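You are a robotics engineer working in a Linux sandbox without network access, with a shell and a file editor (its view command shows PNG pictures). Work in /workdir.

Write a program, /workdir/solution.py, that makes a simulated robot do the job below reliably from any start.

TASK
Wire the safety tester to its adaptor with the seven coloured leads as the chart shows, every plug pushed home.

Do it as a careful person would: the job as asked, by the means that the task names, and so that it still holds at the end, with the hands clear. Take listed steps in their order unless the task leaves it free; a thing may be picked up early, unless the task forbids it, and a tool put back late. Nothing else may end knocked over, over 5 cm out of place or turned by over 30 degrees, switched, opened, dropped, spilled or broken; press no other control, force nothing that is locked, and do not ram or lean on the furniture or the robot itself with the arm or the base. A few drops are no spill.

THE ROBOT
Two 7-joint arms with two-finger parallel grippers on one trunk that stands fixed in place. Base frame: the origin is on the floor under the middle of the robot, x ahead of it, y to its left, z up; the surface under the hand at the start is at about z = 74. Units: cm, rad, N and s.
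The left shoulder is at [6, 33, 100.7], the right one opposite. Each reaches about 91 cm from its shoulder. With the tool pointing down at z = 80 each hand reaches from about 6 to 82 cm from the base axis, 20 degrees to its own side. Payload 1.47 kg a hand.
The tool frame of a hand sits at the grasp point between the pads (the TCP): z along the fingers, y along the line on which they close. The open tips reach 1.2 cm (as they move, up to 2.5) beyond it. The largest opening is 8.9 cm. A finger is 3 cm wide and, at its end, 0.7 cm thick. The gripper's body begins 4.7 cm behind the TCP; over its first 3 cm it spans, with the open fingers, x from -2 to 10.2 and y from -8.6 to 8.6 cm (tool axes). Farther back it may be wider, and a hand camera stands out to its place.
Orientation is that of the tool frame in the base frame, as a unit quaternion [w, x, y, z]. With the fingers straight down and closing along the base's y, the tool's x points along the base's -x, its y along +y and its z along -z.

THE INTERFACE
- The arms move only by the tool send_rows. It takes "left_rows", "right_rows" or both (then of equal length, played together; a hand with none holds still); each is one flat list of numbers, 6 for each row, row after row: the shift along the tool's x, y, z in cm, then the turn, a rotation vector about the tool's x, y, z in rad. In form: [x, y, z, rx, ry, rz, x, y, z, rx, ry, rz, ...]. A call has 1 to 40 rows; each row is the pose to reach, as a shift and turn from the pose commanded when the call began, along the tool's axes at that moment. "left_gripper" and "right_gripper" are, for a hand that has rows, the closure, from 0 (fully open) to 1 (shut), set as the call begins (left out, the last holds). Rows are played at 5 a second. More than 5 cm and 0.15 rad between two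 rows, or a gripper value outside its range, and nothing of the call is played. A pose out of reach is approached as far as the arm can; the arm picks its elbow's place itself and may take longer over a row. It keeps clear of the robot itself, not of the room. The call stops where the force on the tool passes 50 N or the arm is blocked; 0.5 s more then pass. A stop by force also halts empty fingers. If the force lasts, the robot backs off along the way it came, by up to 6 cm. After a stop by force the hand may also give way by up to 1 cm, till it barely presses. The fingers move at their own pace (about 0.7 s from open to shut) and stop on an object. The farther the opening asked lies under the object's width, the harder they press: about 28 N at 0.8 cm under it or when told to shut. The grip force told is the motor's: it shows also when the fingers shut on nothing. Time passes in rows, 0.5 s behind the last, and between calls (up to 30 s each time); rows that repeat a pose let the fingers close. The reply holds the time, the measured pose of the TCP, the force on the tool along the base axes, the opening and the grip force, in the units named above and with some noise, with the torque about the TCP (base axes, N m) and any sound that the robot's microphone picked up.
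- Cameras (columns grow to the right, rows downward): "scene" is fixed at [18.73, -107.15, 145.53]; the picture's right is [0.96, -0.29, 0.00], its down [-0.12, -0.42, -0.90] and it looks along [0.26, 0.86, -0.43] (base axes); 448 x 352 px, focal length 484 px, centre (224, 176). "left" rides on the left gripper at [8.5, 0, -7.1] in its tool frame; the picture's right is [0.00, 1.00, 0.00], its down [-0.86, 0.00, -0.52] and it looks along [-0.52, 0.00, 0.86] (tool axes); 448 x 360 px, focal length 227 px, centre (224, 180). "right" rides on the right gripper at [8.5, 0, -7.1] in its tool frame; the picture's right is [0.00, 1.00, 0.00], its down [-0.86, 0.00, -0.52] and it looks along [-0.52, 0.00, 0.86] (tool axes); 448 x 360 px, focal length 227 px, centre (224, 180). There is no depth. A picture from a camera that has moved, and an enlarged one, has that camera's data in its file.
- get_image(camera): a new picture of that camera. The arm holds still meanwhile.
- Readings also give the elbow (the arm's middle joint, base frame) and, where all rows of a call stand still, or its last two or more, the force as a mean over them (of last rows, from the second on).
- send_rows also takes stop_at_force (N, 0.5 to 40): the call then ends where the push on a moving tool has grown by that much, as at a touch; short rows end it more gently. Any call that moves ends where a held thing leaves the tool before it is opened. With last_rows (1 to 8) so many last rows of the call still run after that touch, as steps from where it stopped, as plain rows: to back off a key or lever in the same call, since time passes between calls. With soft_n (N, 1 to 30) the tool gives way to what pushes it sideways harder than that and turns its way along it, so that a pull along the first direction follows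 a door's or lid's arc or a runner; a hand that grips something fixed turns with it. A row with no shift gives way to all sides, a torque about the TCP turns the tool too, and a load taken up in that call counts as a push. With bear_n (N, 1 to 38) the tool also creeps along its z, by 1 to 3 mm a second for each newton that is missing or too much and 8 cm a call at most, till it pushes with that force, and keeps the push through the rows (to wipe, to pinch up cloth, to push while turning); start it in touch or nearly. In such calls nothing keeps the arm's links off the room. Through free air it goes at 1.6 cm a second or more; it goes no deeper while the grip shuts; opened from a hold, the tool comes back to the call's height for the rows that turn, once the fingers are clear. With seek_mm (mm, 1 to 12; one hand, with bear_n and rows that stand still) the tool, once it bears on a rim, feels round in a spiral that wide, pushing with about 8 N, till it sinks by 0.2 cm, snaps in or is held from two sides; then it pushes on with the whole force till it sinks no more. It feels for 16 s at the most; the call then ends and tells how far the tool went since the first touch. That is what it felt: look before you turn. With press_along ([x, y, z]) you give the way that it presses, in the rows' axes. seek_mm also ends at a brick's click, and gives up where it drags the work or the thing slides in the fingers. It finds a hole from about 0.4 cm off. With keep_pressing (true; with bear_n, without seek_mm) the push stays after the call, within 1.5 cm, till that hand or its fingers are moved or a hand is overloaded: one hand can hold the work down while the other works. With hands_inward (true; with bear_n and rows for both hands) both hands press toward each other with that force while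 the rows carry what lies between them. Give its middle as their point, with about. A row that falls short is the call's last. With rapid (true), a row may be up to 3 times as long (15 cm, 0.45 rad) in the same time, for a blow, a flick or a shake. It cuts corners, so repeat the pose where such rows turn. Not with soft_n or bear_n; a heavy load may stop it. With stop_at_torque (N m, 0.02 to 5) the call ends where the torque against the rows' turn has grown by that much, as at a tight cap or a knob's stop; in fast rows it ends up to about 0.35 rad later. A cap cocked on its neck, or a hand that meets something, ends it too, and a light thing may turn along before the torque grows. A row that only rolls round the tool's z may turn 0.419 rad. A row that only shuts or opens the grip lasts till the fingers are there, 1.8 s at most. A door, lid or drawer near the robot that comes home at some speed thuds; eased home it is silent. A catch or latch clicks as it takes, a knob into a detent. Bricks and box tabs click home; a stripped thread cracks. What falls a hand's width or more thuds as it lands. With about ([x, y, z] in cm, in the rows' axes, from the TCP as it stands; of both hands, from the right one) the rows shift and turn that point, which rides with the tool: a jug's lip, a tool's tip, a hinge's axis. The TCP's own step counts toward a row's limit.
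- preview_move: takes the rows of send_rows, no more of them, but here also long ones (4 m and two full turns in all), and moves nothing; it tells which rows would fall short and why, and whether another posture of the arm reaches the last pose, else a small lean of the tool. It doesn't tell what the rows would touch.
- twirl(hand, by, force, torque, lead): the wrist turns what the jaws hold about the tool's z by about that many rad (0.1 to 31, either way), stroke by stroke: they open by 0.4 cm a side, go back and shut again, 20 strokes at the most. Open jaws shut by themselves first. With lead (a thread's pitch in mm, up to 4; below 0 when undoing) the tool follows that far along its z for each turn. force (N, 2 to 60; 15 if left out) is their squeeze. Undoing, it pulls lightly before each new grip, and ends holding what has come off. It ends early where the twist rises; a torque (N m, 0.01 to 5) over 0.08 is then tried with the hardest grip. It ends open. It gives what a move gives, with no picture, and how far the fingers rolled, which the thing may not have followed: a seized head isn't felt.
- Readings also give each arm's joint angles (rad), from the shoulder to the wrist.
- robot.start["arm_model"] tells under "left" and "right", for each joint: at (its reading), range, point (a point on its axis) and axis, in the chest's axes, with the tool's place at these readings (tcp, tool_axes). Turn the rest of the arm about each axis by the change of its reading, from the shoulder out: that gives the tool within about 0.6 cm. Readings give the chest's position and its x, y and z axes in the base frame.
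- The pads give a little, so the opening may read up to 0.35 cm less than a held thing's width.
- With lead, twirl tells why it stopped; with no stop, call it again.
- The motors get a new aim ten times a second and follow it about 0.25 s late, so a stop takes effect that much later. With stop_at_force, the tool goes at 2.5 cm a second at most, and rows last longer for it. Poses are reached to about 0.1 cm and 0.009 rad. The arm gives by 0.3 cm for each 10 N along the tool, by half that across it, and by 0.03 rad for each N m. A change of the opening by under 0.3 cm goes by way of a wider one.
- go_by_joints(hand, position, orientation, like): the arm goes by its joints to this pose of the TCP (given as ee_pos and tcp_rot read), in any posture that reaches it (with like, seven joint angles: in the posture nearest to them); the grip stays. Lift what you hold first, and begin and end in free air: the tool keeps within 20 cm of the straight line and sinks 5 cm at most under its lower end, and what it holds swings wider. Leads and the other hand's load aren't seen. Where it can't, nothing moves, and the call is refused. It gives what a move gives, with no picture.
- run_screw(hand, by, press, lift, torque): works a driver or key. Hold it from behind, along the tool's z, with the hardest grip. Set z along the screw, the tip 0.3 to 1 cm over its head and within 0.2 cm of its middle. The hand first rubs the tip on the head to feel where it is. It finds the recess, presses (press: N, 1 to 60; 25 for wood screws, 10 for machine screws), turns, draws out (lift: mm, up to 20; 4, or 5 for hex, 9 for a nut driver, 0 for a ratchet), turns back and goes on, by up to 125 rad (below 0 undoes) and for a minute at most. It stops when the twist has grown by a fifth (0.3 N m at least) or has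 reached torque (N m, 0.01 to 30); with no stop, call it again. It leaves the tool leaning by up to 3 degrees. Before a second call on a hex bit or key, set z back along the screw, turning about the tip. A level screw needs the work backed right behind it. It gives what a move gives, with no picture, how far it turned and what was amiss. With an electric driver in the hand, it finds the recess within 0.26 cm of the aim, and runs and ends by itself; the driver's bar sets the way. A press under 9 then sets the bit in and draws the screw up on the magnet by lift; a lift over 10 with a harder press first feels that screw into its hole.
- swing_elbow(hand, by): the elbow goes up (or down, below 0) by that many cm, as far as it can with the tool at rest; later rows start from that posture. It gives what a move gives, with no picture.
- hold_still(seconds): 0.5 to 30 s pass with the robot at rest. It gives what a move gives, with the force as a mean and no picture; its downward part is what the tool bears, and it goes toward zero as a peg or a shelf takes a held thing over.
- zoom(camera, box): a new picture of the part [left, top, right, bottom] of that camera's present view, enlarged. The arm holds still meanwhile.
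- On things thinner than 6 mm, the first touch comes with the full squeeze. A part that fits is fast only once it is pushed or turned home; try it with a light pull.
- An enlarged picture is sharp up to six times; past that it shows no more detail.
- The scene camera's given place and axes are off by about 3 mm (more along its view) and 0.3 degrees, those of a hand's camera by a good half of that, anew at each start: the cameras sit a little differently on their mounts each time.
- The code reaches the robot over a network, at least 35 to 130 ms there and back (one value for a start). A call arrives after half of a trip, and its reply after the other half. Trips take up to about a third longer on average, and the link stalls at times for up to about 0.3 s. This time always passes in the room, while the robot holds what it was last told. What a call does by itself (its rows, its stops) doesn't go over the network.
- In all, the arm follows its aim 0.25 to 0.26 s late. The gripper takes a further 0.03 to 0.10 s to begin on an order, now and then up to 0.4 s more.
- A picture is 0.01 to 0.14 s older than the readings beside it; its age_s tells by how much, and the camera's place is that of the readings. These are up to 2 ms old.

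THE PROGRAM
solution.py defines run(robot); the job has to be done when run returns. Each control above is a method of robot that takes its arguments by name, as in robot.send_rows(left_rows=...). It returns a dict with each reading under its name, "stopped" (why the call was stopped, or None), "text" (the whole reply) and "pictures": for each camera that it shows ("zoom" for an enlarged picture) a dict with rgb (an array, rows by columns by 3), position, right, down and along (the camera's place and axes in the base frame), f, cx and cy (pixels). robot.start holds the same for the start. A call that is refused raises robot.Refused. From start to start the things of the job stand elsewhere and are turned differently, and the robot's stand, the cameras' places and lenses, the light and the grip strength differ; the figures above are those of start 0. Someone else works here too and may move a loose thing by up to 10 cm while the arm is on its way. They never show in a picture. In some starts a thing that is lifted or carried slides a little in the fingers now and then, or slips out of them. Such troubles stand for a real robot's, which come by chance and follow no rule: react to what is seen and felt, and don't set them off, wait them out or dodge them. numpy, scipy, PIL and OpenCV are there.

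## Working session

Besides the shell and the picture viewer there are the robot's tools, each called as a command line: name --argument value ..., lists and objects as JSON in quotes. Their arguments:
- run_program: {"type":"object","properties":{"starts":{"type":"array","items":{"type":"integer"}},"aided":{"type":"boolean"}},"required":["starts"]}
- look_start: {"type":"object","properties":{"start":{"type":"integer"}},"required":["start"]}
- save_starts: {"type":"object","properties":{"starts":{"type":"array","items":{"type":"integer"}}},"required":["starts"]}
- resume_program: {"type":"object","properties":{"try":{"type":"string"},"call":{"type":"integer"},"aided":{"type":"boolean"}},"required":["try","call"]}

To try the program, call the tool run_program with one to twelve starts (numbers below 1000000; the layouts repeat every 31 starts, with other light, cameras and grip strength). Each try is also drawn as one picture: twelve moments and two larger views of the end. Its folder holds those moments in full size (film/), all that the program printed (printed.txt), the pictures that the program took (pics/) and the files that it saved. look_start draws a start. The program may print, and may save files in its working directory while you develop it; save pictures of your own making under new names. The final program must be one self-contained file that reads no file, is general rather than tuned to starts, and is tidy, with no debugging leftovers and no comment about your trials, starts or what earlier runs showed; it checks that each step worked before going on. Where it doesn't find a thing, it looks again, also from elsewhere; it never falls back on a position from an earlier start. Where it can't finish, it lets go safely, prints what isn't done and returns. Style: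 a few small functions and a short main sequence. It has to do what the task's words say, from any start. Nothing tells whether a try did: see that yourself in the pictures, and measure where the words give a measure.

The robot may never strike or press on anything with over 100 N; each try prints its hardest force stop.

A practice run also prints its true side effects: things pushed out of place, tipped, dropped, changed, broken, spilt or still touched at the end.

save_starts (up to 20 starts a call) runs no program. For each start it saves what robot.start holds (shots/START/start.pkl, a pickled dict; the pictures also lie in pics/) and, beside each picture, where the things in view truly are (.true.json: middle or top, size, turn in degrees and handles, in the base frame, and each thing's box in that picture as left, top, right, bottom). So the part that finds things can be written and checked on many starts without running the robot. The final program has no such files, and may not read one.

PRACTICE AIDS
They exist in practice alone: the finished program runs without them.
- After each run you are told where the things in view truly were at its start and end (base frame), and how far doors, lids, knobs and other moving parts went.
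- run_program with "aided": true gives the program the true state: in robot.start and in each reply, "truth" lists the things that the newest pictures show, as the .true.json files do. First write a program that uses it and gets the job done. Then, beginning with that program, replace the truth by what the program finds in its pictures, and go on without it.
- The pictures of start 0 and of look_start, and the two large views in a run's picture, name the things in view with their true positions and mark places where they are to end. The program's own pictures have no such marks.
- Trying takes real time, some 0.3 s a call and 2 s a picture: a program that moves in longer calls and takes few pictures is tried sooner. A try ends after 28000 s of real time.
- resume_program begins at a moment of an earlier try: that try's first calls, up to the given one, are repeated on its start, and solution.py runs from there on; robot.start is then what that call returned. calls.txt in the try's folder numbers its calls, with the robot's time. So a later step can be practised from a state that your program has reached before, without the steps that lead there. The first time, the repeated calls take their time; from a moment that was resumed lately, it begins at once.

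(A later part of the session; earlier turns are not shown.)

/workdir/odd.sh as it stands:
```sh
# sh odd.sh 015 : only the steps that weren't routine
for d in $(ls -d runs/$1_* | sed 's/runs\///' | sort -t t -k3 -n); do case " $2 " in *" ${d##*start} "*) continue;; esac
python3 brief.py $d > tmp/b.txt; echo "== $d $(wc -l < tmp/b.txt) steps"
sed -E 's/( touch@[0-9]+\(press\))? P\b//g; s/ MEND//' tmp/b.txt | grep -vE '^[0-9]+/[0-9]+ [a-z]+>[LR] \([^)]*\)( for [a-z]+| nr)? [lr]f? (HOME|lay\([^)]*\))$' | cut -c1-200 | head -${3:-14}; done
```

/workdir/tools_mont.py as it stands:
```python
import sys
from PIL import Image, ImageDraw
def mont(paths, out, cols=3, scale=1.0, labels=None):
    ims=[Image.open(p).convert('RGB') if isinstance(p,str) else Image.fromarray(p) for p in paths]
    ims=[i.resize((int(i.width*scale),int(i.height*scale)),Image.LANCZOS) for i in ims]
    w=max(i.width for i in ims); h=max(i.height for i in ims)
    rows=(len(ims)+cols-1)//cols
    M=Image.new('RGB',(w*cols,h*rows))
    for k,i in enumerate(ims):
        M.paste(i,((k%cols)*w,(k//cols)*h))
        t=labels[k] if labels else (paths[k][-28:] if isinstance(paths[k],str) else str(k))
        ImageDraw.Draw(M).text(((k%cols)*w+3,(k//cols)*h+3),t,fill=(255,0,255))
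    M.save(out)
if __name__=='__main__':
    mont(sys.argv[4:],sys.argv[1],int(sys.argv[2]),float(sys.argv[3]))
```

```bash
cd /workdir && cat src/30_move.py
```

```text
# ---------------------------------------------------------------- moving

def bearing(hand, at):
    """The way from a hand's shoulder to a point, and how far that is on the level."""
    dx, dy = at[0] - SHOULDER[0], at[1] - SIDE[hand] * SHOULDER[1]
    return np.arctan2(dy, dx), np.hypot(dx, dy)


def reach(z):
    """How far from its shoulder a hand gets at a height without quite stretching the arm."""
    return 7.6 + np.sqrt(max(63 ** 2 - (z - 76) ** 2, 0))


def wrist_turn(hand, pose):
    """How far a pose turns the wrist from near its stop; it has a whole turn's way from there."""
    return wrap(SIDE[hand] * (pose[3] - bearing(hand, pose)[0]) - 2) + 2


def reaches(hand, pose):
    return NEAREST < bearing(hand, pose)[1] < reach(pose[2]) and 0 < wrist_turn(hand, pose) < MOST_TURN


def pose_at(at, yaw=0.0, lean=0.0):
    return np.array([*at, yaw, lean], float)


def shifted(pose, ahead=0.0, left=0.0, up=0.0):
    return pose_at(pose[:3] + turned(pose[3]) @ (ahead, left, up), *pose[3:])


def at_height(pose, z):
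    return shifted(pose, up=z - pose[2])


def eased(hand, pose):
    """A pose, turned outward as far as it takes to keep the wrist off its stop."""
    return pose + (0, 0, 0, SIDE[hand] * max(EASY_TURN - wrist_turn(hand, pose), 0), 0)


def glide(hand, start, end, count):
    """So many poses on a straight way, with the wrist turning evenly and the hand kept within reach."""
    poses = np.linspace(start, end, count)
    for pose, turn in zip(poses, np.linspace(wrist_turn(hand, start), wrist_turn(hand, end), count)):
        way, far = bearing(hand, pose)
        pose[:4] = *pose[:3] - max(far - reach(pose[2]), 0) * heading(way), way + SIDE[hand] * turn
    return poses


def tool_axes(pose):
    return turned(pose[3], pose[4]) * (-1, 1, -1)


class Arms:
    """Moves the hands through poses and keeps the last readings."""

    def __init__(self, robot):
        self.robot, self.reading = robot, robot.start
        self.aim, self.goal = {}, {}
        self.wary = False       # while set, every move ends at a light pull
        self.strained = False   # set when a plug was heard to pop out or a move was stopped by force
        self.snapped = False    # set when a plug was heard to snap home
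        self.resume()

    def ask(self, control, **arguments):
        reply = getattr(self.robot, control)(**arguments)
        self.strained |= "pop" in reply["text"] or "limit" in (reply.get("stopped") or "")
        self.snapped |= "snap" in reply["text"]
        return reply

    def frame(self, hand):
        w, x, y, z = self.reading[f"{hand}_tcp_rot"]
        return np.array(self.reading[f"{hand}_ee_pos"]), Rotation.from_quat([x, y, z, w]).as_matrix()

    def pose(self, hand):
        at, axes = self.frame(hand)
        pose = pose_at(at, np.arctan2(-axes[0, 1], axes[1, 1]), np.arcsin(-axes[2, 0]))
        pose[3] = bearing(hand, at)[0] + SIDE[hand] * wrist_turn(hand, pose)
        return pose

    def gap(self, hand):
        return self.reading[f"{hand}_finger_gap"]

    def holds(self, hand):
        return CABLE_WIDTH < self.gap(hand) < BODY_DIAGONAL[1]

    def resume(self, hands=HANDS):
        """Goes on from where the hands are, as the robot does after a stop."""
        for hand in hands:
            self.aim[hand], self.goal[hand] = self.frame(hand), self.pose(hand)

    def mend_posture(self, poses):
        """Takes an arm that is wound up or has its elbow out to a pose in free air, in an easy posture."""
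        for hand, pose in poses.items():
            joints = self.reading[f"{hand}_joint angles"]
            if (abs(joints[0] - EASY_POSTURE[0]) > 0.55 or joints[6] > 0) and self.goal[hand][2] > HOVER_Z:
                x, y, z, w = Rotation.from_matrix(tool_axes(pose)).as_quat().tolist()
                with suppress(self.robot.Refused):
                    self.reading = self.ask("go_by_joints", hand=hand, position=pose[:3].tolist(),
                                            orientation=[w, x, y, z], like=EASY_POSTURE)
                self.resume([hand])

    def steps(self, hand, waypoints, step):
        poses = [self.goal[hand]]
        for pose in waypoints:
            for count in range(2, 200):
                part = glide(hand, poses[-1], pose, count)[1:]
                strides = np.diff([poses[-1], *part], axis=0) / (step, step, step, 0.13, 0.13)
                if max(np.linalg.norm(kind, axis=1).max() for kind in np.split(strides, [3], 1)) <= 1:
                    break
            poses += list(part)
        return poses[1:]

    def send(self, poses, gap, options):
        """One call with a row for each pose; False if it was cut short."""
        call = options or ({"stop_at_force": GENTLE} if self.wary else {})
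        for hand, path in poses.items():
            at, axes = self.aim[hand]
            call = {**call, f"{hand}_rows": [float(value) for pose in path for value in (
                *axes.T @ (pose[:3] - at), *Rotation.from_matrix(axes.T @ tool_axes(pose)).as_rotvec())]}
            if gap is not None:
                call[f"{hand}_gripper"] = 1 - gap / FULL_OPENING
        self.reading = self.ask("send_rows", **call)
        for hand, path in poses.items():
            self.aim[hand], self.goal[hand] = (path[-1][:3], tool_axes(path[-1])), path[-1]
        short = [hand for hand in poses if self.reading["stopped"] or "bear_n" in options
                 or np.linalg.norm((self.pose(hand) - self.goal[hand]) * (1, 1, 1, 10, 10)) > 1.5]
        self.resume(short)
        return not short

    def move_both(self, waypoints, gap=None, step=4.5, **options):
        paths = {hand: self.steps(hand, poses, step) for hand, poses in waypoints.items()}
        count = max(map(len, paths.values()))
        paths = {hand: path + path[-1:] * (count - len(path)) for hand, path in paths.items()}
        return all(self.send({hand: path[i:i + 23] for hand, path in paths.items()}, gap, options)
                   for i in range(0, count, 23))

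    def move(self, hand, *waypoints, **options):
        return self.move_both({hand: waypoints}, **options)

    def approach(self, hand, *waypoints, **options):
        """Moves one hand while the other makes room for it."""
        other = OTHER[hand]
        aside, paths = self.raised(other), {hand: waypoints}
        room = max(SIDE[other] * pose[1] for pose in waypoints) + 30
        if SIDE[other] * aside[1] < room:
            paths[other] = [eased(other, pose_at((aside[0], SIDE[other] * room, aside[2]), 0, aside[4]))]
        return self.move_both(paths, **options)

    def raised(self, hand):
        return at_height(self.goal[hand], max(self.goal[hand][2], CLEAR_Z))

    def trim(self, hand, pose):
        """Takes out what the arm's friction left of the way to a pose."""
        miss = np.array(pose[:3]) - self.pose(hand)[:3]
        if np.abs(miss).max() > 0.12:
            self.move(hand, self.goal[hand] + (*miss, 0, 0))

    def close_on(self, hand, pose):
        """Comes down on a pose and, unless something is in the way, shuts the fingers; gives their gap."""
        self.move(hand, shifted(pose, up=5), shifted(pose, up=2.5))
        self.trim(hand, shifted(pose, up=2.5))
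        down = self.move(hand, at_height(self.goal[hand], pose[2]), stop_at_force=GENTLE)
        if down or self.pose(hand)[2] < pose[2] + 0.35:
            self.trim(hand, pose)
            self.move(hand, self.goal[hand], gap=0)
        NOTE('close_on gap %.2f' % self.gap(hand), self.reading[f"{hand}_force"])
        return self.gap(hand)

    def insert(self, hand, seat):
        """Feels a held plug into the socket ahead and, failing that, pushes harder; true if it snapped home."""
        self.snapped = False
        self.move(hand, *[self.goal[hand]] * 3, bear_n=FIRM, press_along=[-1, 0, 0], seek_mm=7)
        ahead, left, up = (self.pose(hand) - seat)[:3] @ turned(seat[3])
        NOTE('seek', '-', '-', (self.pose(hand) - seat), self.snapped)
        if not self.snapped and -1 < ahead < 0.1 and np.hypot(left, up) < 0.55:
            self.unjam(hand, seat, ahead)
        if not self.snapped and self.holds(hand):
            self.press(hand, seat, HARD)
        return self.snapped

    def unjam(self, hand, seat, ahead):
        """Holds a half-way plug loosely, so that the socket sets it straight; takes it anew if it slipped out."""
        if self.holds(hand):
            self.move(hand, self.goal[hand], gap=self.gap(hand) - 0.05)
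            self.resume([hand])
            self.move(hand, shifted(seat, ahead))
            self.move(hand, self.goal[hand], gap=0)
        if self.gap(hand) < BODY_WIDTH[0]:
            NOTE('regrip')
            self.move(hand, self.goal[hand], gap=WORK_GAP)
            if self.close_on(hand, shifted(seat, -1, up=-0.3)) < BODY_WIDTH[0]:
                self.move(hand, self.goal[hand], gap=WORK_GAP)

    def press(self, hand, seat, force):
        """Pushes a held plug straight on until it goes no farther."""
        self.move(hand, shifted(self.goal[hand], seat[0] + 1.1 - self.goal[hand][0]), step=0.15, stop_at_force=force)
        self.goal[hand] = self.pose(hand)

    def let_go(self, hand, gap=WORK_GAP):
        """Opens the fingers and rises; if a cable has caught on them, goes back down and opens wide."""
        here = self.goal[hand]
        top, self.wary = at_height(here, CLEAR_Z + 10 * self.wary), False
        self.move(hand, here, gap=gap)
        for twist in (0, 0.8, -0.8):
            self.move(hand, shifted(here, up=2), top, stop_at_force=GENTLE)
            if not self.reading["stopped"]:
                return
            NOTE('hooked', twist)
            self.move(hand, eased(hand, shifted(here, up=3) + (0, 0, 0, twist, 0)), gap=WIDE_GAP, stop_at_force=FIRM)

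    def set_down(self, hand):
        """Lowers what a hand holds as far as it will go, and lets go."""
        if self.holds(hand):
            self.move(hand, at_height(self.goal[hand], PICK_Z + 0.2), stop_at_force=GENTLE)
        self.let_go(hand)

    def park(self):
        """Sets down whatever a hand still holds and lifts both hands clear."""
        for hand in filter(self.holds, HANDS):
            self.set_down(hand)
        self.move_both({hand: [self.raised(hand), REST[hand]] for hand in HANDS})

    def look(self, hand, box, boxes=()):
        picture = self.ask("zoom", camera=hand, box=box)["pictures"]["zoom"]
        return View(picture, self.pose(hand), self.gap(hand), boxes)


REST = {hand: pose_at((42, SIDE[hand] * 20, BENCH_Z + 32)) for hand in HANDS}
```

run_program --starts '[139,141,123,134,142,140,138,125,149,146,126,145]'

```text
start 139: the program ran to its end; ended at 1782 s after 1007 calls; force stops 0; side effects: none; picture: runs/037_start139/film.png
truly, at the start (base frame, cm): brown test lead middle [48.5, -10.6, 74.3]; brown test plug middle [61.5, -14.7, 74.6], turned -119.0 degrees; brown test plug middle [59.1, -19.2, 74.6], turned -118.0 degrees; blue test lead middle [54.2, -45.8, 74.2]; blue test plug middle [67.6, -48.1, 74.6], turned -111.0 degrees; blue test plug middle [65.8, -53.0, 74.6], turned -111.0 degrees; green test lead middle [47.0, 8.0, 74.2]; green test plug middle [60.5, 7.3, 74.6], turned -104.0 degrees; green test plug middle [59.3, 2.2, 74.6], turned -104.0 degrees; red test lead middle [40.5, -35.9, 74.2]; red test plug middle [53.3, -31.4, 74.6], turned -81.0 degrees; red test plug middle [54.1, -36.5, 74.6], turned -81.0 degrees; black test lead middle [37.9, 6.7, 74.2]; black test plug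 middle [50.4, 12.1, 74.6], turned -76.0 degrees; black test plug middle [51.1, 8.5, 74.6], turned -75.0 degrees; yellow test lead middle [48.6, -26.5, 74.2]
truly, at the end (base frame, cm): brown test lead middle [59.2, -10.9, 76.5]; brown test plug middle [68.6, 5.4, 78.5], turned -90.0 degrees; brown test plug middle [68.6, -24.2, 78.5], turned -90.0 degrees; blue test lead middle [56.4, -8.9, 76.6]; blue test plug middle [68.6, 2.6, 78.5], turned -90.0 degrees; blue test plug middle [68.6, -18.6, 78.5], turned -90.0 degrees; green test lead middle [58.8, -14.1, 77.1]; green test plug middle [68.6, -0.2, 78.5], turned -90.0 degrees; green test plug middle [68.6, -29.8, 78.5], turned -42.0 degrees; red test lead middle [56.7, -15.1, 76.2]; red test plug middle [68.6, -3.1, 78.5], turned -89.0 degrees; red test plug middle [68.6, -21.5, 78.5], turned -89.0 degrees; black test lead middle [57.7, -19.3, 77.6]; black test plug middle [68.6, -5.8, 78.5], turned -89.0 degrees; black test plug middle [68.6, -35.4, 78.5], turned -90.0 degrees; yellow test lead middle [56.0, -18.3, 76.1]
All fourteen plugs are home.

start 141: the program ran to its end; ended at 1140 s after 652 calls; force stops 0; side effects: none; picture: runs/037_start141/film.png
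truly, at the start (base frame, cm): brown test lead middle [46.9, -11.6, 74.3]; brown test plug middle [59.9, -7.9, 74.6], turned -77.0 degrees; brown test plug middle [60.4, -13.0, 74.6], turned -89.0 degrees; blue test lead middle [54.9, -41.0, 74.2]; blue test plug middle [68.4, -42.6, 74.6], turned -108.0 degrees; blue test plug middle [66.9, -47.5, 74.6], turned -108.0 degrees; green test lead middle [52.1, 19.1, 74.2]; green test plug middle [65.3, 15.8, 74.6], turned -115.0 degrees; green test plug middle [63.1, 11.1, 74.6], turned -115.0 degrees; red test lead middle [49.0, -27.0, 74.3]; red test plug middle [61.9, -29.3, 74.6], turned -110.0 degrees; red test plug middle [61.0, -34.5, 74.6], turned -111.0 degrees; black test lead middle [42.6, 26.4, 74.3]; black test plug middle [55.9, 23.7, 74.6], turned -113.0 degrees; black test plug middle [53.9, 18.9, 74.6], turned -113.0 degrees; yellow test lead middle [42.7, -18.5, 74.3]
truly, at the end (base frame, cm): brown test lead middle [57.7, -4.7, 76.0]; brown test plug middle [68.6, 10.4, 78.5], turned -90.0 degrees; brown test plug middle [68.6, -19.2, 78.5], turned -89.0 degrees; blue test lead middle [56.4, -4.2, 76.4]; blue test plug middle [68.6, 7.6, 78.5], turned -90.0 degrees; blue test plug middle [68.6, -13.6, 78.5], turned -90.0 degrees; green test lead middle [58.0, -10.6, 76.7]; green test plug middle [68.6, 4.8, 78.5], turned -89.0 degrees; green test plug middle [68.6, -24.8, 78.5], turned -90.0 degrees; red test lead middle [58.2, -9.7, 77.3]; red test plug middle [68.6, 2.0, 78.5], turned 91.0 degrees; red test plug middle [68.6, -16.4, 78.5], turned -77.0 degrees; black test lead middle [57.7, -14.3, 77.0]; black test plug middle [68.6, -0.9, 78.5], turned -89.0 degrees; black test plug middle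 [68.6, -30.4, 78.5], turned -90.0 degrees; yellow test lead middle [56.4, -11.6, 75.8]
All fourteen plugs are home.

start 123: the program ran to its end; ended at 1130 s after 664 calls; force stops 0; side effects: none; picture: runs/037_start123/film.png
truly, at the start (base frame, cm): brown test lead middle [42.4, -14.4, 74.2]; brown test plug middle [54.3, -7.9, 74.6], turned -72.0 degrees; brown test plug middle [55.9, -12.8, 74.6], turned -72.0 degrees; blue test lead middle [48.8, -49.6, 74.2]; blue test plug middle [57.5, -39.1, 74.6], turned -50.0 degrees; blue test plug middle [60.8, -43.1, 74.6], turned -50.0 degrees; green test lead middle [44.8, 5.4, 74.3]; green test plug middle [56.9, 13.0, 74.6], turned -67.0 degrees; green test plug middle [57.4, 7.9, 74.6], turned -69.0 degrees; red test lead middle [35.4, -26.2, 74.3]; red test plug middle [48.2, -27.1, 74.6], turned -96.0 degrees; red test plug middle [48.4, -31.8, 74.6], turned -103.0 degrees; black test lead middle [48.3, 19.7, 74.2]; black test plug middle [60.4, 25.9, 74.6], turned -74.0 degrees; black test plug middle [61.9, 20.9, 74.6], turned -74.0 degrees; yellow test lead middle [44.3, -26.8, 74.3]
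truly, at the end (base frame, cm): brown test lead middle [52.7, -4.3, 75.9]; brown test plug middle [63.6, 10.4, 78.5], turned -90.0 degrees; brown test plug middle [63.6, -19.2, 78.5], turned -90.0 degrees; blue test lead middle [51.2, -3.2, 76.3]; blue test plug middle [63.6, 7.6, 78.5], turned -90.0 degrees; blue test plug middle [63.6, -13.6, 78.5], turned -91.0 degrees; green test lead middle [54.0, -9.3, 77.3]; green test plug middle [63.6, 4.8, 78.5], turned -88.0 degrees; green test plug middle [63.6, -24.9, 78.5], turned 97.0 degrees; red test lead middle [51.6, -5.9, 76.5]; red test plug middle [63.6, 2.0, 78.5], turned -117.0 degrees; red test plug middle [63.6, -16.4, 78.5], turned 90.0 degrees; black test lead middle [52.6, -15.5, 76.4]; black test plug middle [63.6, -0.8, 78.5], turned -90.0 degrees; black test plug middle [63.6, -30.4, 78.5], turned -90.0 degrees; yellow test lead middle [51.6, -12.5, 75.4]
All fourteen plugs are home.

start 134: the program ran to its end; ended at 1099 s after 654 calls; force stops 0; side effects: none; picture: runs/037_start134/film.png
truly, at the start (base frame, cm): brown test lead middle [41.1, 8.0, 74.3]; brown test plug middle [54.6, 7.5, 74.6], turned -101.0 degrees; brown test plug middle [53.6, 2.4, 74.6], turned -105.0 degrees; blue test lead middle [51.7, -31.8, 74.2]; blue test plug middle [64.9, -28.3, 74.6], turned -86.0 degrees; blue test plug middle [65.2, -33.5, 74.6], turned -86.0 degrees; green test lead middle [46.3, 21.3, 74.2]; green test plug middle [58.1, 28.3, 74.6], turned -71.0 degrees; green test plug middle [59.7, 23.3, 74.6], turned -73.0 degrees; red test lead middle [47.8, -17.5, 74.2]; red test plug middle [61.3, -19.3, 74.6], turned -109.0 degrees; red test plug middle [59.7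, -24.2, 74.6], turned -109.0 degrees; black test lead middle [40.7, 39.2, 74.2]; black test plug middle [54.3, 39.3, 74.6], turned -100.0 degrees; black test plug middle [53.4, 34.2, 74.6], turned -100.0 degrees; yellow test lead middle [42.9, -6.9, 74.2]
truly, at the end (base frame, cm): brown test lead middle [52.8, 10.8, 75.9]; brown test plug middle [63.6, 25.4, 78.5], turned 17.0 degrees; brown test plug middle [63.6, -4.2, 78.5], turned -90.0 degrees; blue test lead middle [51.3, 11.5, 76.2]; blue test plug middle [63.6, 22.6, 78.5], turned -90.0 degrees; blue test plug middle [63.6, 1.4, 78.5], turned -89.0 degrees; green test lead middle [52.6, 5.0, 76.6]; green test plug middle [63.6, 19.8, 78.5], turned -90.0 degrees; green test plug middle [63.6, -9.8, 78.5], turned -89.0 degrees; red test lead middle [51.0, 7.4, 75.9]; red test plug middle [63.6, 17.0, 78.5], turned -90.0 degrees; red test plug middle [63.6, -1.4, 78.5], turned -89.0 degrees; black test lead middle [52.6, -0.6, 76.6]; black test plug middle [63.6, 14.2, 78.5], turned -90.0 degrees; black test plug middle [63.6, -15.4, 78.5], turned -90.0 degrees; yellow test lead middle [51.1, 1.8, 75.9]
All fourteen plugs are home.

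start 142: the program ran to its end; ended at 1258 s after 731 calls; force stops 0; side effects: none; picture: runs/037_start142/film.png
truly, at the start (base frame, cm): brown test lead middle [45.2, -4.7, 74.3]; brown test plug middle [58.9, -4.3, 74.6], turned -97.0 degrees; brown test plug middle [58.0, -9.1, 74.6], turned -100.0 degrees; blue test lead middle [62.8, -34.3, 74.2]; blue test plug middle [75.7, -38.5, 74.6], turned -119.0 degrees; blue test plug middle [73.2, -43.1, 74.6], turned -119.0 degrees; green test lead middle [48.5, 10.5, 74.2]; green test plug middle [58.8, 19.4, 74.6], turned -59.0 degrees; green test plug middle [61.4, 14.9, 74.6], turned -62.0 degrees; red test lead middle [35.9, -13.5, 74.0]; red test plug middle [49.1, -10.3, 74.6], turned -87.0 degrees; red test plug middle [49.3, -15.5, 74.6], turned -87.0 degrees; black test lead middle [54.5, 24.4, 74.2]; black test plug middle [67.3, 28.9, 74.6], turned -82.0 degrees; black test plug middle [68.1, 23.7, 74.6], turned -82.0 degrees; yellow test lead middle [44.0, -14.6, 74.3]
truly, at the end (base frame, cm): brown test lead middle [57.8, 0.6, 75.9]; brown test plug middle [68.6, 15.4, 78.5], turned -90.0 degrees; brown test plug middle [68.6, -14.2, 78.5], turned -91.0 degrees; blue test lead middle [56.3, 1.3, 76.4]; blue test plug middle [68.6, 12.6, 78.5], turned -87.0 degrees; blue test plug middle [68.6, -8.6, 78.5], turned -90.0 degrees; green test lead middle [57.6, -5.0, 76.3]; green test plug middle [68.6, 9.8, 78.5], turned -89.0 degrees; green test plug middle [68.6, -19.8, 78.5], turned -90.0 degrees; red test lead middle [56.2, -1.6, 75.8]; red test plug middle [68.6, 7.0, 78.5], turned -89.0 degrees; red test plug middle [68.6, -11.4, 78.5], turned -90.0 degrees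; black test lead middle [57.6, -10.5, 76.4]; black test plug middle [68.6, 4.2, 78.5], turned -90.0 degrees; black test plug middle [68.6, -25.4, 78.5], turned -90.0 degrees; yellow test lead middle [56.1, -9.2, 76.2]
All fourteen plugs are home.

start 140: the program ran to its end; ended at 1701 s after 928 calls; force stops 0; side effects: none; picture: runs/037_start140/film.png
truly, at the start (base frame, cm): brown test lead middle [41.3, -10.0, 74.2]; brown test plug middle [54.5, -13.1, 74.6], turned -114.0 degrees; brown test plug middle [52.4, -17.8, 74.6], turned -114.0 degrees; blue test lead middle [33.7, -51.8, 74.2]; blue test plug middle [44.6, -43.7, 74.6], turned -64.0 degrees; blue test plug middle [46.8, -48.4, 74.6], turned -65.0 degrees; green test lead middle [44.1, 1.7, 74.4]; green test plug middle [56.8, 7.2, 74.6], turned -77.0 degrees; green test plug middle [57.5, 1.9, 74.6], turned -76.0 degrees; red test lead middle [46.7, -42.3, 74.2]; red test plug middle [58.4, -35.3, 74.6], turned -70.0 degrees; red test plug middle [60.2, -40.2, 74.6], turned -70.0 degrees; black test lead middle [35.8, 7.7, 74.2]; black test plug middle [48.8, 11.6, 74.6], turned -84.0 degrees; black test plug middle [49.3, 6.5, 74.6], turned -83.0 degrees; yellow test lead middle [37.5, -21.9, 74.2]
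truly, at the end (base frame, cm): brown test lead middle [52.8, -9.5, 75.8]; brown test plug middle [63.6, 5.4, 78.5], turned -90.0 degrees; brown test plug middle [63.6, -24.2, 78.5], turned -90.0 degrees; blue test lead middle [51.3, -8.9, 76.3]; blue test plug middle [63.6, 2.6, 78.5], turned -90.0 degrees; blue test plug middle [63.6, -18.6, 78.5], turned -90.0 degrees; green test lead middle [53.0, -16.8, 76.7]; green test plug middle [63.6, -0.3, 78.5], turned -89.0 degrees; green test plug middle [63.6, -29.8, 78.5], turned -89.0 degrees; red test lead middle [51.1, -12.5, 75.8]; red test plug middle [63.6, -3.0, 78.5], turned -90.0 degrees; red test plug middle [63.6, -21.4, 78.5], turned -89.0 degrees; black test lead middle [54.8, -19.2, 77.3]; black test plug middle [63.6, -5.8, 78.5], turned -73.0 degrees; black test plug middle [63.6, -35.4, 78.5], turned 114.0 degrees; yellow test lead middle [51.1, -17.6, 75.8]
All fourteen plugs are home.

start 138: the program ran to its end; ended at 1193 s after 716 calls; force stops 0; side effects: none; picture: runs/037_start138/film.png
truly, at the start (base frame, cm): brown test lead middle [40.6, 3.6, 74.2]; brown test plug middle [54.2, 3.2, 74.6], turned -103.0 degrees; brown test plug middle [53.0, -1.9, 74.6], turned -103.0 degrees; blue test lead middle [43.9, -32.9, 74.2]; blue test plug middle [57.4, -34.3, 74.6], turned -107.0 degrees; blue test plug middle [55.9, -39.3, 74.6], turned -107.0 degrees; green test lead middle [39.3, 14.6, 74.3]; green test plug middle [51.0, 21.8, 74.6], turned -69.0 degrees; green test plug middle [52.6, 16.9, 74.6], turned -75.0 degrees; red test lead middle [40.9, -16.5, 74.4]; red test plug middle [53.4, -22.0, 74.6], turned -126.0 degrees; red test plug middle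 [50.4, -26.2, 74.6], turned -126.0 degrees; black test lead middle [48.1, 35.5, 74.2]; black test plug middle [61.0, 31.1, 74.6], turned -120.0 degrees; black test plug middle [58.4, 26.5, 74.6], turned -120.0 degrees; yellow test lead middle [46.0, -11.9, 74.2]
truly, at the end (base frame, cm): brown test lead middle [52.8, 5.6, 75.9]; brown test plug middle [63.6, 20.4, 78.5], turned -90.0 degrees; brown test plug middle [63.6, -9.2, 78.5], turned -89.0 degrees; blue test lead middle [51.3, 6.6, 76.2]; blue test plug middle [63.6, 17.6, 78.5], turned -90.0 degrees; blue test plug middle [63.6, -3.6, 78.5], turned -90.0 degrees; green test lead middle [56.6, -0.3, 77.3]; green test plug middle [63.6, 14.8, 78.5], turned -90.0 degrees; green test plug middle [63.6, -14.8, 78.5], turned -77.0 degrees; red test lead middle [51.0, 2.6, 76.3]; red test plug middle [63.6, 12.0, 78.5], turned -90.0 degrees; red test plug middle [63.6, -6.4, 78.5], turned -89.0 degrees; black test lead middle [52.6, -5.5, 76.7]; black test plug middle [63.6, 9.2, 78.5], turned -90.0 degrees; black test plug middle [63.6, -20.4, 78.5], turned -89.0 degrees; yellow test lead middle [51.1, -2.6, 75.9]
All fourteen plugs are home.

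start 125: the program ran to its end; ended at 1260 s after 696 calls; force stops 0; side effects: none; picture: runs/037_start125/film.png
truly, at the start (base frame, cm): brown test lead middle [46.5, -4.0, 74.2]; brown test plug middle [60.1, -4.6, 74.6], turned -104.0 degrees; brown test plug middle [58.9, -9.7, 74.6], turned -104.0 degrees; blue test lead middle [48.8, -38.0, 74.2]; blue test plug middle [62.4, -39.1, 74.6], turned -106.0 degrees; blue test plug middle [60.9, -44.1, 74.6], turned -106.0 degrees; green test lead middle [53.2, 21.7, 74.4]; green test plug middle [63.9, 30.3, 74.6], turned -63.0 degrees; green test plug middle [66.2, 25.6, 74.6], turned -62.0 degrees; red test lead middle [36.4, -23.4, 74.2]; red test plug middle [50.0, -22.8, 74.6], turned -96.0 degrees; red test plug middle [49.2, -28.1, 74.6], turned -98.0 degrees; black test lead middle [47.3, 20.2, 74.3]; black test plug middle [60.7, 19.9, 74.6], turned -97.0 degrees; black test plug middle [59.9, 14.8, 74.6], turned -100.0 degrees; yellow test lead middle [36.3, -19.4, 74.4]
truly, at the end (base frame, cm): brown test lead middle [52.8, 0.6, 75.8]; brown test plug middle [63.6, 15.4, 78.5], turned -89.0 degrees; brown test plug middle [63.6, -14.2, 78.5], turned -91.0 degrees; blue test lead middle [51.3, 1.5, 76.3]; blue test plug middle [63.6, 12.6, 78.5], turned -89.0 degrees; blue test plug middle [63.6, -8.6, 78.5], turned -90.0 degrees; green test lead middle [57.9, -6.0, 77.9]; green test plug middle [63.6, -19.8, 78.5], turned 90.0 degrees; green test plug middle [63.6, 9.7, 78.5], turned -44.0 degrees; red test lead middle [51.1, -1.9, 75.7]; red test plug middle [63.6, 7.0, 78.5], turned -89.0 degrees; red test plug middle [63.6, -11.4, 78.5], turned -90.0 degrees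; black test lead middle [58.3, -6.5, 78.3]; black test plug middle [63.6, 4.2, 78.5], turned 90.0 degrees; black test plug middle [63.6, -25.4, 78.5], turned -81.0 degrees; yellow test lead middle [51.1, -7.6, 75.8]
All fourteen plugs are home.

start 149: the program ran to its end; ended at 1364 s after 815 calls; force stops 0; side effects: none; picture: runs/037_start149/film.png
truly, at the start (base frame, cm): brown test lead middle [40.6, -1.0, 74.3]; brown test plug middle [52.6, 5.4, 74.6], turned -72.0 degrees; brown test plug middle [54.1, 0.5, 74.6], turned -72.0 degrees; blue test lead middle [48.1, -22.3, 74.2]; blue test plug middle [61.7, -22.4, 74.6], turned -102.0 degrees; blue test plug middle [60.7, -27.5, 74.6], turned -102.0 degrees; green test lead middle [55.1, 44.9, 74.2]; green test plug middle [67.7, 40.0, 74.6], turned -124.0 degrees; green test plug middle [64.8, 35.6, 74.6], turned -124.0 degrees; red test lead middle [36.4, -9.0, 74.3]; red test plug middle [49.3, -5.6, 74.6], turned -80.0 degrees; red test plug middle [50.1, -10.6, 74.6], turned -87.0 degrees; black test lead middle [43.5, 31.4, 74.2]; black test plug middle [55.0, 38.6, 74.6], turned -69.0 degrees; black test plug middle [56.9, 33.8, 74.6], turned -69.0 degrees; yellow test lead middle [44.7, -7.4, 74.5]
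truly, at the end (base frame, cm): brown test lead middle [52.8, 9.9, 75.9]; brown test plug middle [63.6, 25.4, 78.5], turned -90.0 degrees; brown test plug middle [63.6, -4.2, 78.5], turned -90.0 degrees; blue test lead middle [51.3, 11.7, 76.2]; blue test plug middle [63.6, 22.6, 78.5], turned -89.0 degrees; blue test plug middle [63.6, 1.4, 78.5], turned -90.0 degrees; green test lead middle [52.4, 4.9, 76.8]; green test plug middle [63.6, 19.7, 78.5], turned -89.0 degrees; green test plug middle [63.6, -9.8, 78.5], turned -90.0 degrees; red test lead middle [54.4, 7.7, 76.3]; red test plug middle [63.6, -1.4, 78.5], turned -89.0 degrees; red test plug middle [63.6, 16.9, 78.5], turned 91.0 degrees; black test lead middle [52.7, 0.0, 77.1]; black test plug middle [63.6, 14.2, 78.5], turned -89.0 degrees; black test plug middle [63.6, -15.4, 78.5], turned -89.0 degrees; yellow test lead middle [51.2, 2.6, 75.9]
All fourteen plugs are home.

start 146: the program ran to its end; ended at 1008 s after 569 calls; force stops 0; side effects: none; picture: runs/037_start146/film.png
truly, at the start (base frame, cm): brown test lead middle [41.4, -6.4, 74.4]; brown test plug middle [55.5, -5.4, 74.6], turned -98.0 degrees; brown test plug middle [54.0, -9.8, 74.6], turned -92.0 degrees; blue test lead middle [54.3, -52.0, 74.2]; blue test plug middle [66.5, -45.8, 74.6], turned -74.0 degrees; blue test plug middle [67.9, -50.8, 74.6], turned -74.0 degrees; green test lead middle [45.2, 11.1, 74.2]; green test plug middle [58.7, 12.5, 74.6], turned -95.0 degrees; green test plug middle [58.3, 7.3, 74.6], turned -95.0 degrees; red test lead middle [45.4, -38.5, 74.2]; red test plug middle [56.2, -30.2, 74.6], turned -63.0 degrees; red test plug middle [58.5, -34.8, 74.6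], turned -63.0 degrees; black test lead middle [51.6, 22.6, 74.2]; black test plug middle [64.7, 26.3, 74.6], turned -85.0 degrees; black test plug middle [65.1, 21.1, 74.6], turned -85.0 degrees; yellow test lead middle [50.9, -14.3, 74.2]
truly, at the end (base frame, cm): brown test lead middle [57.9, -5.3, 75.9]; brown test plug middle [68.6, 10.4, 78.5], turned -90.0 degrees; brown test plug middle [68.6, -19.2, 78.5], turned -91.0 degrees; blue test lead middle [56.2, -3.2, 76.3]; blue test plug middle [68.6, 7.6, 78.5], turned -90.0 degrees; blue test plug middle [68.6, -13.6, 78.5], turned -91.0 degrees; green test lead middle [57.7, -9.3, 76.4]; green test plug middle [68.6, 4.7, 78.5], turned -89.0 degrees; green test plug middle [68.6, -24.8, 78.5], turned -90.0 degrees; red test lead middle [56.0, -7.1, 76.1]; red test plug middle [68.6, 2.0, 78.5], turned -90.0 degrees; red test plug middle [68.6, -16.4, 78.5], turned -90.0 degrees; black test lead middle [57.6, -15.4, 76.5]; black test plug middle [68.6, -0.8, 78.5], turned -90.0 degrees; black test plug middle [68.6, -30.4, 78.5], turned -90.0 degrees; yellow test lead middle [56.3, -14.1, 75.7]
All fourteen plugs are home.

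start 126: the program ran to its end; ended at 1063 s after 629 calls; force stops 0; side effects: none; picture: runs/037_start126/film.png
truly, at the start (base frame, cm): brown test lead middle [39.0, -8.3, 74.3]; brown test plug middle [52.0, -6.7, 74.6], turned -102.0 degrees; brown test plug middle [52.6, -13.3, 74.6], turned -98.0 degrees; blue test lead middle [43.0, -41.5, 74.2]; blue test plug middle [56.3, -44.2, 74.6], turned -111.0 degrees; blue test plug middle [54.3, -49.0, 74.6], turned -113.0 degrees; green test lead middle [54.1, 15.3, 74.3]; green test plug middle [64.1, 24.4, 74.6], turned -59.0 degrees; green test plug middle [66.8, 20.0, 74.6], turned -58.0 degrees; red test lead middle [45.9, -37.2, 74.4]; red test plug middle [55.9, -28.0, 74.6], turned -58.0 degrees; red test plug middle [58.7, -32.4, 74.6], turned -60.0 degrees; black test lead middle [45.1, 14.7, 74.3]; black test plug middle [58.5, 17.1, 74.6], turned -88.0 degrees; black test plug middle [58.5, 12.0, 74.6], turned -91.0 degrees; yellow test lead middle [45.8, -11.6, 74.2]
truly, at the end (base frame, cm): brown test lead middle [53.0, -3.8, 76.2]; brown test plug middle [63.6, 10.4, 78.5], turned -90.0 degrees; brown test plug middle [63.6, -19.2, 78.5], turned -89.0 degrees; blue test lead middle [51.2, -3.6, 76.3]; blue test plug middle [63.6, 7.6, 78.5], turned -90.0 degrees; blue test plug middle [63.6, -13.6, 78.5], turned -90.0 degrees; green test lead middle [56.3, -11.4, 77.6]; green test plug middle [63.6, -24.8, 78.5], turned 91.0 degrees; green test plug middle [63.6, 4.8, 78.5], turned 91.0 degrees; red test lead middle [51.3, -5.8, 76.1]; red test plug middle [63.6, 2.0, 78.5], turned -89.0 degrees; red test plug middle [63.6, -16.4, 78.5], turned -90.0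 degrees; black test lead middle [57.7, -15.2, 77.7]; black test plug middle [63.6, -0.8, 78.5], turned -91.0 degrees; black test plug middle [63.6, -30.4, 78.5], turned -90.0 degrees; yellow test lead middle [51.2, -11.5, 76.0]
All fourteen plugs are home.

start 145: the program ran to its end; ended at 1300 s after 738 calls; force stops 0; side effects: none; picture: runs/037_start145/film.png
truly, at the start (base frame, cm): brown test lead middle [42.1, -12.5, 74.3]; brown test plug middle [51.6, -2.8, 74.6], turned -57.0 degrees; brown test plug middle [54.6, -7.0, 74.6], turned -55.0 degrees; blue test lead middle [38.9, -38.1, 74.4]; blue test plug middle [52.3, -37.3, 74.6], turned -95.0 degrees; blue test plug middle [52.0, -42.6, 74.6], turned -95.0 degrees; green test lead middle [39.2, 14.8, 74.3]; green test plug middle [52.2, 19.3, 74.6], turned -82.0 degrees; green test plug middle [52.7, 14.0, 74.6], turned -81.0 degrees; red test lead middle [38.3, -30.3, 74.2]; red test plug middle [50.0, -23.7, 74.6], turned -70.0 degrees; red test plug middle [51.9, -28.4, 74.6], turned -80.0 degrees; black test lead middle [29.8, 23.1, 74.2]; black test plug middle [42.9, 27.0, 74.6], turned -85.0 degrees; black test plug middle [43.4, 21.8, 74.6], turned -85.0 degrees; yellow test lead middle [37.8, -8.9, 74.3]
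truly, at the end (base frame, cm): brown test lead middle [51.2, -0.3, 76.2]; brown test plug middle [58.6, 15.4, 78.5], turned -90.0 degrees; brown test plug middle [58.6, -14.2, 78.5], turned 82.0 degrees; blue test lead middle [46.3, 1.7, 76.2]; blue test plug middle [58.6, 12.6, 78.5], turned -90.0 degrees; blue test plug middle [58.6, -8.6, 78.5], turned -91.0 degrees; green test lead middle [49.3, -5.4, 77.4]; green test plug middle [58.6, 9.8, 78.5], turned 90.0 degrees; green test plug middle [58.6, -19.8, 78.5], turned -90.0 degrees; red test lead middle [46.0, -2.3, 75.8]; red test plug middle [58.6, 7.0, 78.5], turned -89.0 degrees; red test plug middle [58.6, -11.4, 78.5], turned -91.0 degrees; black test lead middle [47.6, -10.7, 76.3]; black test plug middle [58.6, 4.1, 78.5], turned -89.0 degrees; black test plug middle [58.6, -25.4, 78.5], turned -90.0 degrees; yellow test lead middle [49.7, -8.0, 75.7]
All fourteen plugs are home.
```

```bash
cd /workdir && sh odd.sh 037 "" 10
```

```text
== 037_start123 29 steps
4/82 yel>R (57,-25 0.4) for bro nohand draw[8] g0.26 tow(49,-29)
9/168 ASTRIDE red>R (48,-32 -0.2) for yel r lay(43,-40 -0.7)
10/186 ASTRIDE red>L (42,-29 -0.9) for yel r lay(47,-36 -0.9) touch@197(set_down)
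11/204 yel>L (51,-22 0.0) r noseek(-0.4,-0.0,-0.3) SLIP@218 touch@220(press) HOME
12/227 yel>R (56,-32 0.1) r noseek(-0.3,-0.1,-0.1) HOME
15/285 red>L (41,-4 0.4) l touch@290(close_on) HOME
21/398 gre>R (38,-15 -0.4) r noseek(0.1,-0.2,0.3) lay(38,-19 -0.6)
23/440 bla>R (61,21 0.4) nr l lay(38,-2 -0.4) touch@449(set_down)
28/529 blu>L (38,-12 1.5) l HOME touch@641(close_on)
== 037_start125 31 steps
0/13 bla>L (60,20 -0.1) for bro nohand draw[8] g0.25 tow(49,21)
2/46 bla>R (59,15 -0.2) for bro nohand draw[8] g0.27 tow(52,17)
4/78 whi>L (60,8 0.0) for bro nohand draw[8] g0.27 tow(52,8)
6/111 whi>R (60,3 0.0) for bro nohand draw[8] g0.27 tow(53,3)
8/143 bro>L (60,-5 -0.2) nohand draw[8] g0.27 tow(52,-3)
16/288 whi>L (46,27 1.3) l noseek(-0.5,0.0,0.1) HOME
18/328 bla>R (53,24 0.2) nr l touch@333(close_on) lay(38,3 -0.4)
19/346 bla>L (52,25 1.0) l HIND4400 hold0.0 lay(48,25 1.2) touch@357(set_down)
20/364 bla>L (49,26 1.6) l noseek(-0.5,-0.0,0.2) touch@380(press) lay(45,23 1.3) touch@384(set_down)
21/391 ASTRIDE gre>L (54,26 0.8) for bla l lay(45,29 1.3) touch@402(set_down)
== 037_start126 27 steps
18/339 bla>R (40,-4 -0.7) r noseek(-0.5,-0.2,0.4) lay(38,-7 -0.9) touch@358(set_down)
21/402 gre>R (40,-13 0.8) l T g1.69 lay(42,-27 -0.1)
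22/420 gre>R (44,-27 0.1) r T touch@425(close_on) g1.62 noseek(-0.2,0.1,-0.2) HOME
23/443 gre>L (50,3 1.2) l T HOME
26/498 blu>L (39,-11 1.2) l HOME touch@597(close_on)
== 037_start134 30 steps
1/31 gre>R (59,23 0.3) for bro nohand draw[8] g0.25 tow(52,21)
3/61 whi>L (51,17 0.3) for bro l own0.35
4/75 whi>L (51,17 0.3) for bro l lay(42,25 1.1) touch@86(set_down)
10/183 whi>R (49,14 0.4) for yel l T lay(44,19 0.9)
17/307 whi>R (44,20 0.9) nr l T lay(41,-6 -0.4)
18/323 whi>L (42,25 0.9) l T HOME
19/340 whi>R (43,-6 -0.8) r T touch@345(close_on) HOME
== 037_start138 34 steps
3/67 whi>R (60,14 0.0) for bro nohand draw[8] g0.27 tow(52,14)
6/115 yel>L (58,-8 0.1) for bro r lay(54,-16 -0.5) touch@124(set_down)
11/205 ASTRIDE gre>L (47,24 0.7) for whi l HIND4520 hold1.9 lay(43,32 1.1)
12/222 ASTRIDE gre>R (45,22 0.9) for whi l lay(41,24 1.2)
14/256 ASTRIDE gre>L (42,29 1.2) for whi l HIND5630 hold1.9 lay(39,32 1.3)
15/273 ASTRIDE gre>R (43,26 1.3) for whi l lay(37,24 1.3)
18/325 gre>R (41,25 1.9) nr l moved gre>R (40,26 -1.1) nr r moved
19/334 gre>L (39,28 1.7) nr l HIND5630 hold1.9 lay(46,31 1.3)
26/461 bla>R (58,26 -0.5) nr nohand draw[8] g0.30 tow(51,30)
27/476 bla>R (55,28 -0.4) nr lf lay(39,8 1.8) touch@488(set_down)
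== 037_start139 47 steps
2/46 ASTRIDE whi>L (60,-5 0.2) for bro r lay(45,15 0.7)
3/64 ASTRIDE whi>R (60,-9 0.2) for bro r lay(48,3 0.4)
7/134 ASTRIDE whi>R (50,4 1.0) for bro l lay(46,3 1.2)
10/190 yel>L (59,-33 -0.5) r noseek(-0.8,0.1,0.2) touch@204(press) lay(41,-12 0.0) touch@208(set_down)
11/215 ASTRIDE red>R (54,-37 0.2) for yel rf lay(51,-44 2.8)
12/233 ASTRIDE red>L (53,-31 0.2) for yel rf lay(48,-37 3.0)
19/358 whi>L (46,16 1.1) nr l T lay(51,17 0.7)
20/376 whi>R (56,-1 0.9) nr l T lay(46,-25 -0.7)
21/394 whi>L (51,18 1.2) l T lay(43,-13 -0.7)
22/412 whi>L (43,-15 0.0) r T g1.63 noseek(-0.3,0.1,0.4) touch@426(unjam) g0.00 lay(42,-14 -0.4)FAILED
== 037_start140 41 steps
2/49 whi>L (60,-2 -0.3) for bro nohand draw[8] g0.29 tow(52,-0)
11/203 ASTRIDE blu>R (46,-49 0.4) for red rf lay(42,-65 2.4)
12/221 ASTRIDE blu>L (44,-44 0.5) for red rf lay(39,-60 2.5)
13/239 red>L (58,-35 0.3) nohand draw[8] g0.28 tow(49,-39)
14/252 red>L (55,-37 0.3) rf lay(38,-20 4.4) touch@263(set_down)
16/288 red>R (60,-39 -1.1) nohand draw[8] g0.27 tow(55,-31)
21/377 gre>R (53,9 0.1) nr l HIND2300 hold0.0 lay(39,-9 -0.7)
22/394 gre>L (53,14 0.6) r noseek(-0.4,0.1,0.4) touch@410(press) lay(50,17 0.4) touch@414(set_down)
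24/438 ASTRIDE bla>L (48,11 0.0) for gre l HIND8800 hold0.0 touch@443(close_on) lay(52,19 0.3)
25/456 ASTRIDE bla>R (49,6 0.1) for gre l lay(52,10 0.3)
== 037_start141 32 steps
19/330 gre>L (64,24 0.0) l noseek(-0.1,-0.0,0.3) touch@343(press) lay(62,20 0.0) touch@347(set_down)
20/354 ASTRIDE bla>L (55,24 -0.4) for gre lf lay(57,28 3.1)
21/372 ASTRIDE bla>R (53,19 -0.2) for gre l lay(56,22 -0.0)
22/388 gre>L (67,17 -0.2) nohand draw[8] g0.35 tow(58,19)
25/437 bla>L (58,27 0.7) l T lay(55,13 0.0)
26/453 bla>L (56,13 0.1) r T HOME
27/470 bla>R (54,-1 1.2) l T HIND9971 hold1.9 draw[8] g0.19 touch@478(draw_out) tow(40,-7)
28/485 bla>R (48,-7 0.3) r T HOME
== 037_start142 34 steps
6/115 ASTRIDE red>R (49,-16 0.1) for bro r lay(55,-22 -0.2)
7/132 ASTRIDE red>L (49,-10 0.1) for bro r lay(53,-16 -0.2)
10/184 ASTRIDE yel>R (49,-27 -0.8) for red r lay(46,-30 -1.0)
11/200 ASTRIDE yel>L (49,-21 -0.5) for red r HIND9591 hold1.9 draw[8] g0.33 tow(40,-16)
12/215 whi>R (55,6 0.8) for red l T g0.00
13/228 whi>R (58,7 0.6) for red l T lay(48,11 1.3)
15/266 ASTRIDE yel>L (47,-15 -0.3) for red r HIND2200 hold0.0 lay(44,-21 -0.7)
16/284 FAR red>R (35,-16 -2.2) r draw[8] g0.25 tow(47,-7)
17/308 red>R (38,-13 -2.9) r noseek(-0.5,0.0,-0.1) touch@326(press) HOME
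18/333 whi>R (48,13 1.3) nr l T lay(53,-15 -0.4)
== 037_start145 35 steps
2/50 whi>L (54,8 -0.2) for bro nohand draw[8] g0.28 tow(47,10)
4/81 whi>R (53,3 -0.3) for bro l lay(42,15 0.9) touch@92(set_down)
5/99 ASTRIDE yel>R (49,-17 -0.4) for bro r lay(47,-32 -1.0)
6/115 ASTRIDE yel>L (51,-13 -0.4) for bro r lay(44,-22 -1.1)
9/165 bro>R (38,-5 1.4) l touch@170(close_on) g2.40
10/177 bro>R (39,-5 1.7) l touch@181(close_on) g2.40
11/188 bro>R (39,-5 1.8) l draw[8] g0.30 tow(48,1)
14/241 yel>R (48,-32 -1.6) r HIND2200 hold0.0 lay(36,-24 -1.3)
20/348 whi>L (38,30 1.6) l noseek(-0.6,-0.2,0.2) touch@365(press) HOME
22/389 gre>R (50,17 1.3) nr l lay(31,5 0.7) touch@400(set_down)
== 037_start146 27 steps
12/215 whi>L (51,18 0.8) r g1.63 HOME
== 037_start149 38 steps
0/14 ASTRIDE red>R (50,-11 0.1) for bro r touch@19(close_on) lay(44,-21 -0.7)
1/32 ASTRIDE red>L (49,-6 0.1) for bro r lay(50,-15 -0.4)
5/104 whi>R (60,6 -0.3) for bro nohand draw[8] touch@109(close_on) g0.26 tow(53,8)
6/119 whi>R (57,7 -0.1) for bro l HIND2400 hold0.0 lay(44,18 1.2)
12/230 ASTRIDE red>R (46,-19 -1.3) for yel r lay(41,-27 -1.3)
13/247 ASTRIDE red>R (42,-26 -1.8) for yel r lay(39,-25 -1.3)
14/264 ASTRIDE red>L (49,-18 -0.8) for yel r HIND6600 hold0.0 touch@269(close_on) lay(44,-21 -1.1) touch@275(set_down)
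15/282 ASTRIDE red>R (39,-23 -1.8) for yel r HIND8810 hold1.9 lay(40,-32 -1.3)
19/354 red>L (45,-19 -1.9) nr r touch@359(close_on) g1.33 SLIP@362
20/369 red>R (42,-25 -1.9) nr r touch@374(close_on) lay(45,-26 -1.3)
```

```bash
cd /workdir && ls runs/037_start139/ | head -20; ls runs/037_start139/film | head -20; cat at.py | head -40
```

```text
calls.txt
film
film.png
log.txt
pics
printed.txt
solution.py
t003.json
t004.json
t006.json
t008.json
t010.json
t011.json
t012.json
t013.json
t015.json
t019.json
t026.json
t027.json
t028.json
00_0s.png
01_51s.png
02_105s.png
03_174s.png
04_274s.png
05_431s.png
06_593s.png
07_797s.png
08_956s.png
09_1188s.png
10_1471s.png
11_1782s.png
"""python3 at.py BATCH start:call,call ... : the last picture at or before each call, with the finger footprints of the next close_on"""
import sys,re
from off import *
from tools_mont import mont
ims=[];lab=[]
for a in sys.argv[2:]:
    s,cs=a.split(':'); d='runs/%s_start%s'%(sys.argv[1],s); sh=shots(d); L=open(d+'/log.txt').read().split('\n')
    for c in map(int,cs.split(',')):
        p,m=[x for x in sh if x[1]['n']<=c][-1]; v=view(p); im=v.rgb.astype(np.uint8).copy()
        for l in L:
            if re.match(r'\d+ t',l) and m['n']<int(l.split()[0])<=m['n']+2 and "stop_at_force" in l and 'close_on' in l:
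                g=re.search(r'[lr] \[([-\d.]+), ([-\d.]+), ([-\d.]+)\] y([-\d.]+)',l); x,y,z,yaw=map(float,g.groups())
                for sd in (1,-1):
                    q=np.array([x,y,74.4])+np.array([(-1.5,sd*1.2,0),(1.5,sd*1.2,0),(1.5,sd*1.9,0),(-1.5,sd*1.9,0)])@turned(yaw).T
                    cv2.polylines(im,[(v.project(q)).astype(np.int32)],True,(255,0,255),1)
                s+=' z%.1f'%z
        ims.append(im); lab.append('%s %d'%(s,m['n'])); s=s.split()[0]
cols=3 if len(ims)<=6 else 4 if len(ims)<=12 else 5 if len(ims)<=20 else 6
mont(ims,'tmp/a.png',cols,min(1,1700/448/cols),lab)
```

```bash
cd /workdir && for b in 026 027 028 032 037; do for d in $(ls -d runs/${b}_* | sed 's/runs\///'); do s=${d##*start}; echo "$((s % 31)) $b:$(python3 brief.py $d | wc -l)"; done; done | sort -n -s -k1,1 | awk '{a[$1]=a[$1]" "$2} END{for(k in a) print k, a[k]}' | sort -n
python3 - <<'E'
from PIL import Image
import glob
ims=[]
for s in [139,141,123,134,142,140,138,125,149,146,126,145]:
    im=Image.open('runs/037_start%d/film.png'%s); print(im.size); break
E
```

```text
0  027:28
1  026:29 027:28 037:31
2  027:38 037:27
3  026:28 027:29 032:29
4  026:27 027:28
5  027:25
6  027:26
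7  027:27
8  027:28
9  027:22
10  028:28 037:30
11  028:34
12  026:27 028:27
13  026:22 028:22
14  028:53 032:30 037:34
15  026:29 028:35 032:99 037:47
16  026:29 028:28 037:41
17  026:31 028:34 037:32
18  026:27 028:29 037:34
20  028:25
21  026:25 028:37 032:25 037:35
22  028:99 032:29 037:27
23  032:27
24  032:24
25  026:30 032:31 037:38
26  032:27
27  032:27
28  026:29 032:26
29  027:28 032:28
30  027:62 037:29
(1280, 1000)
```

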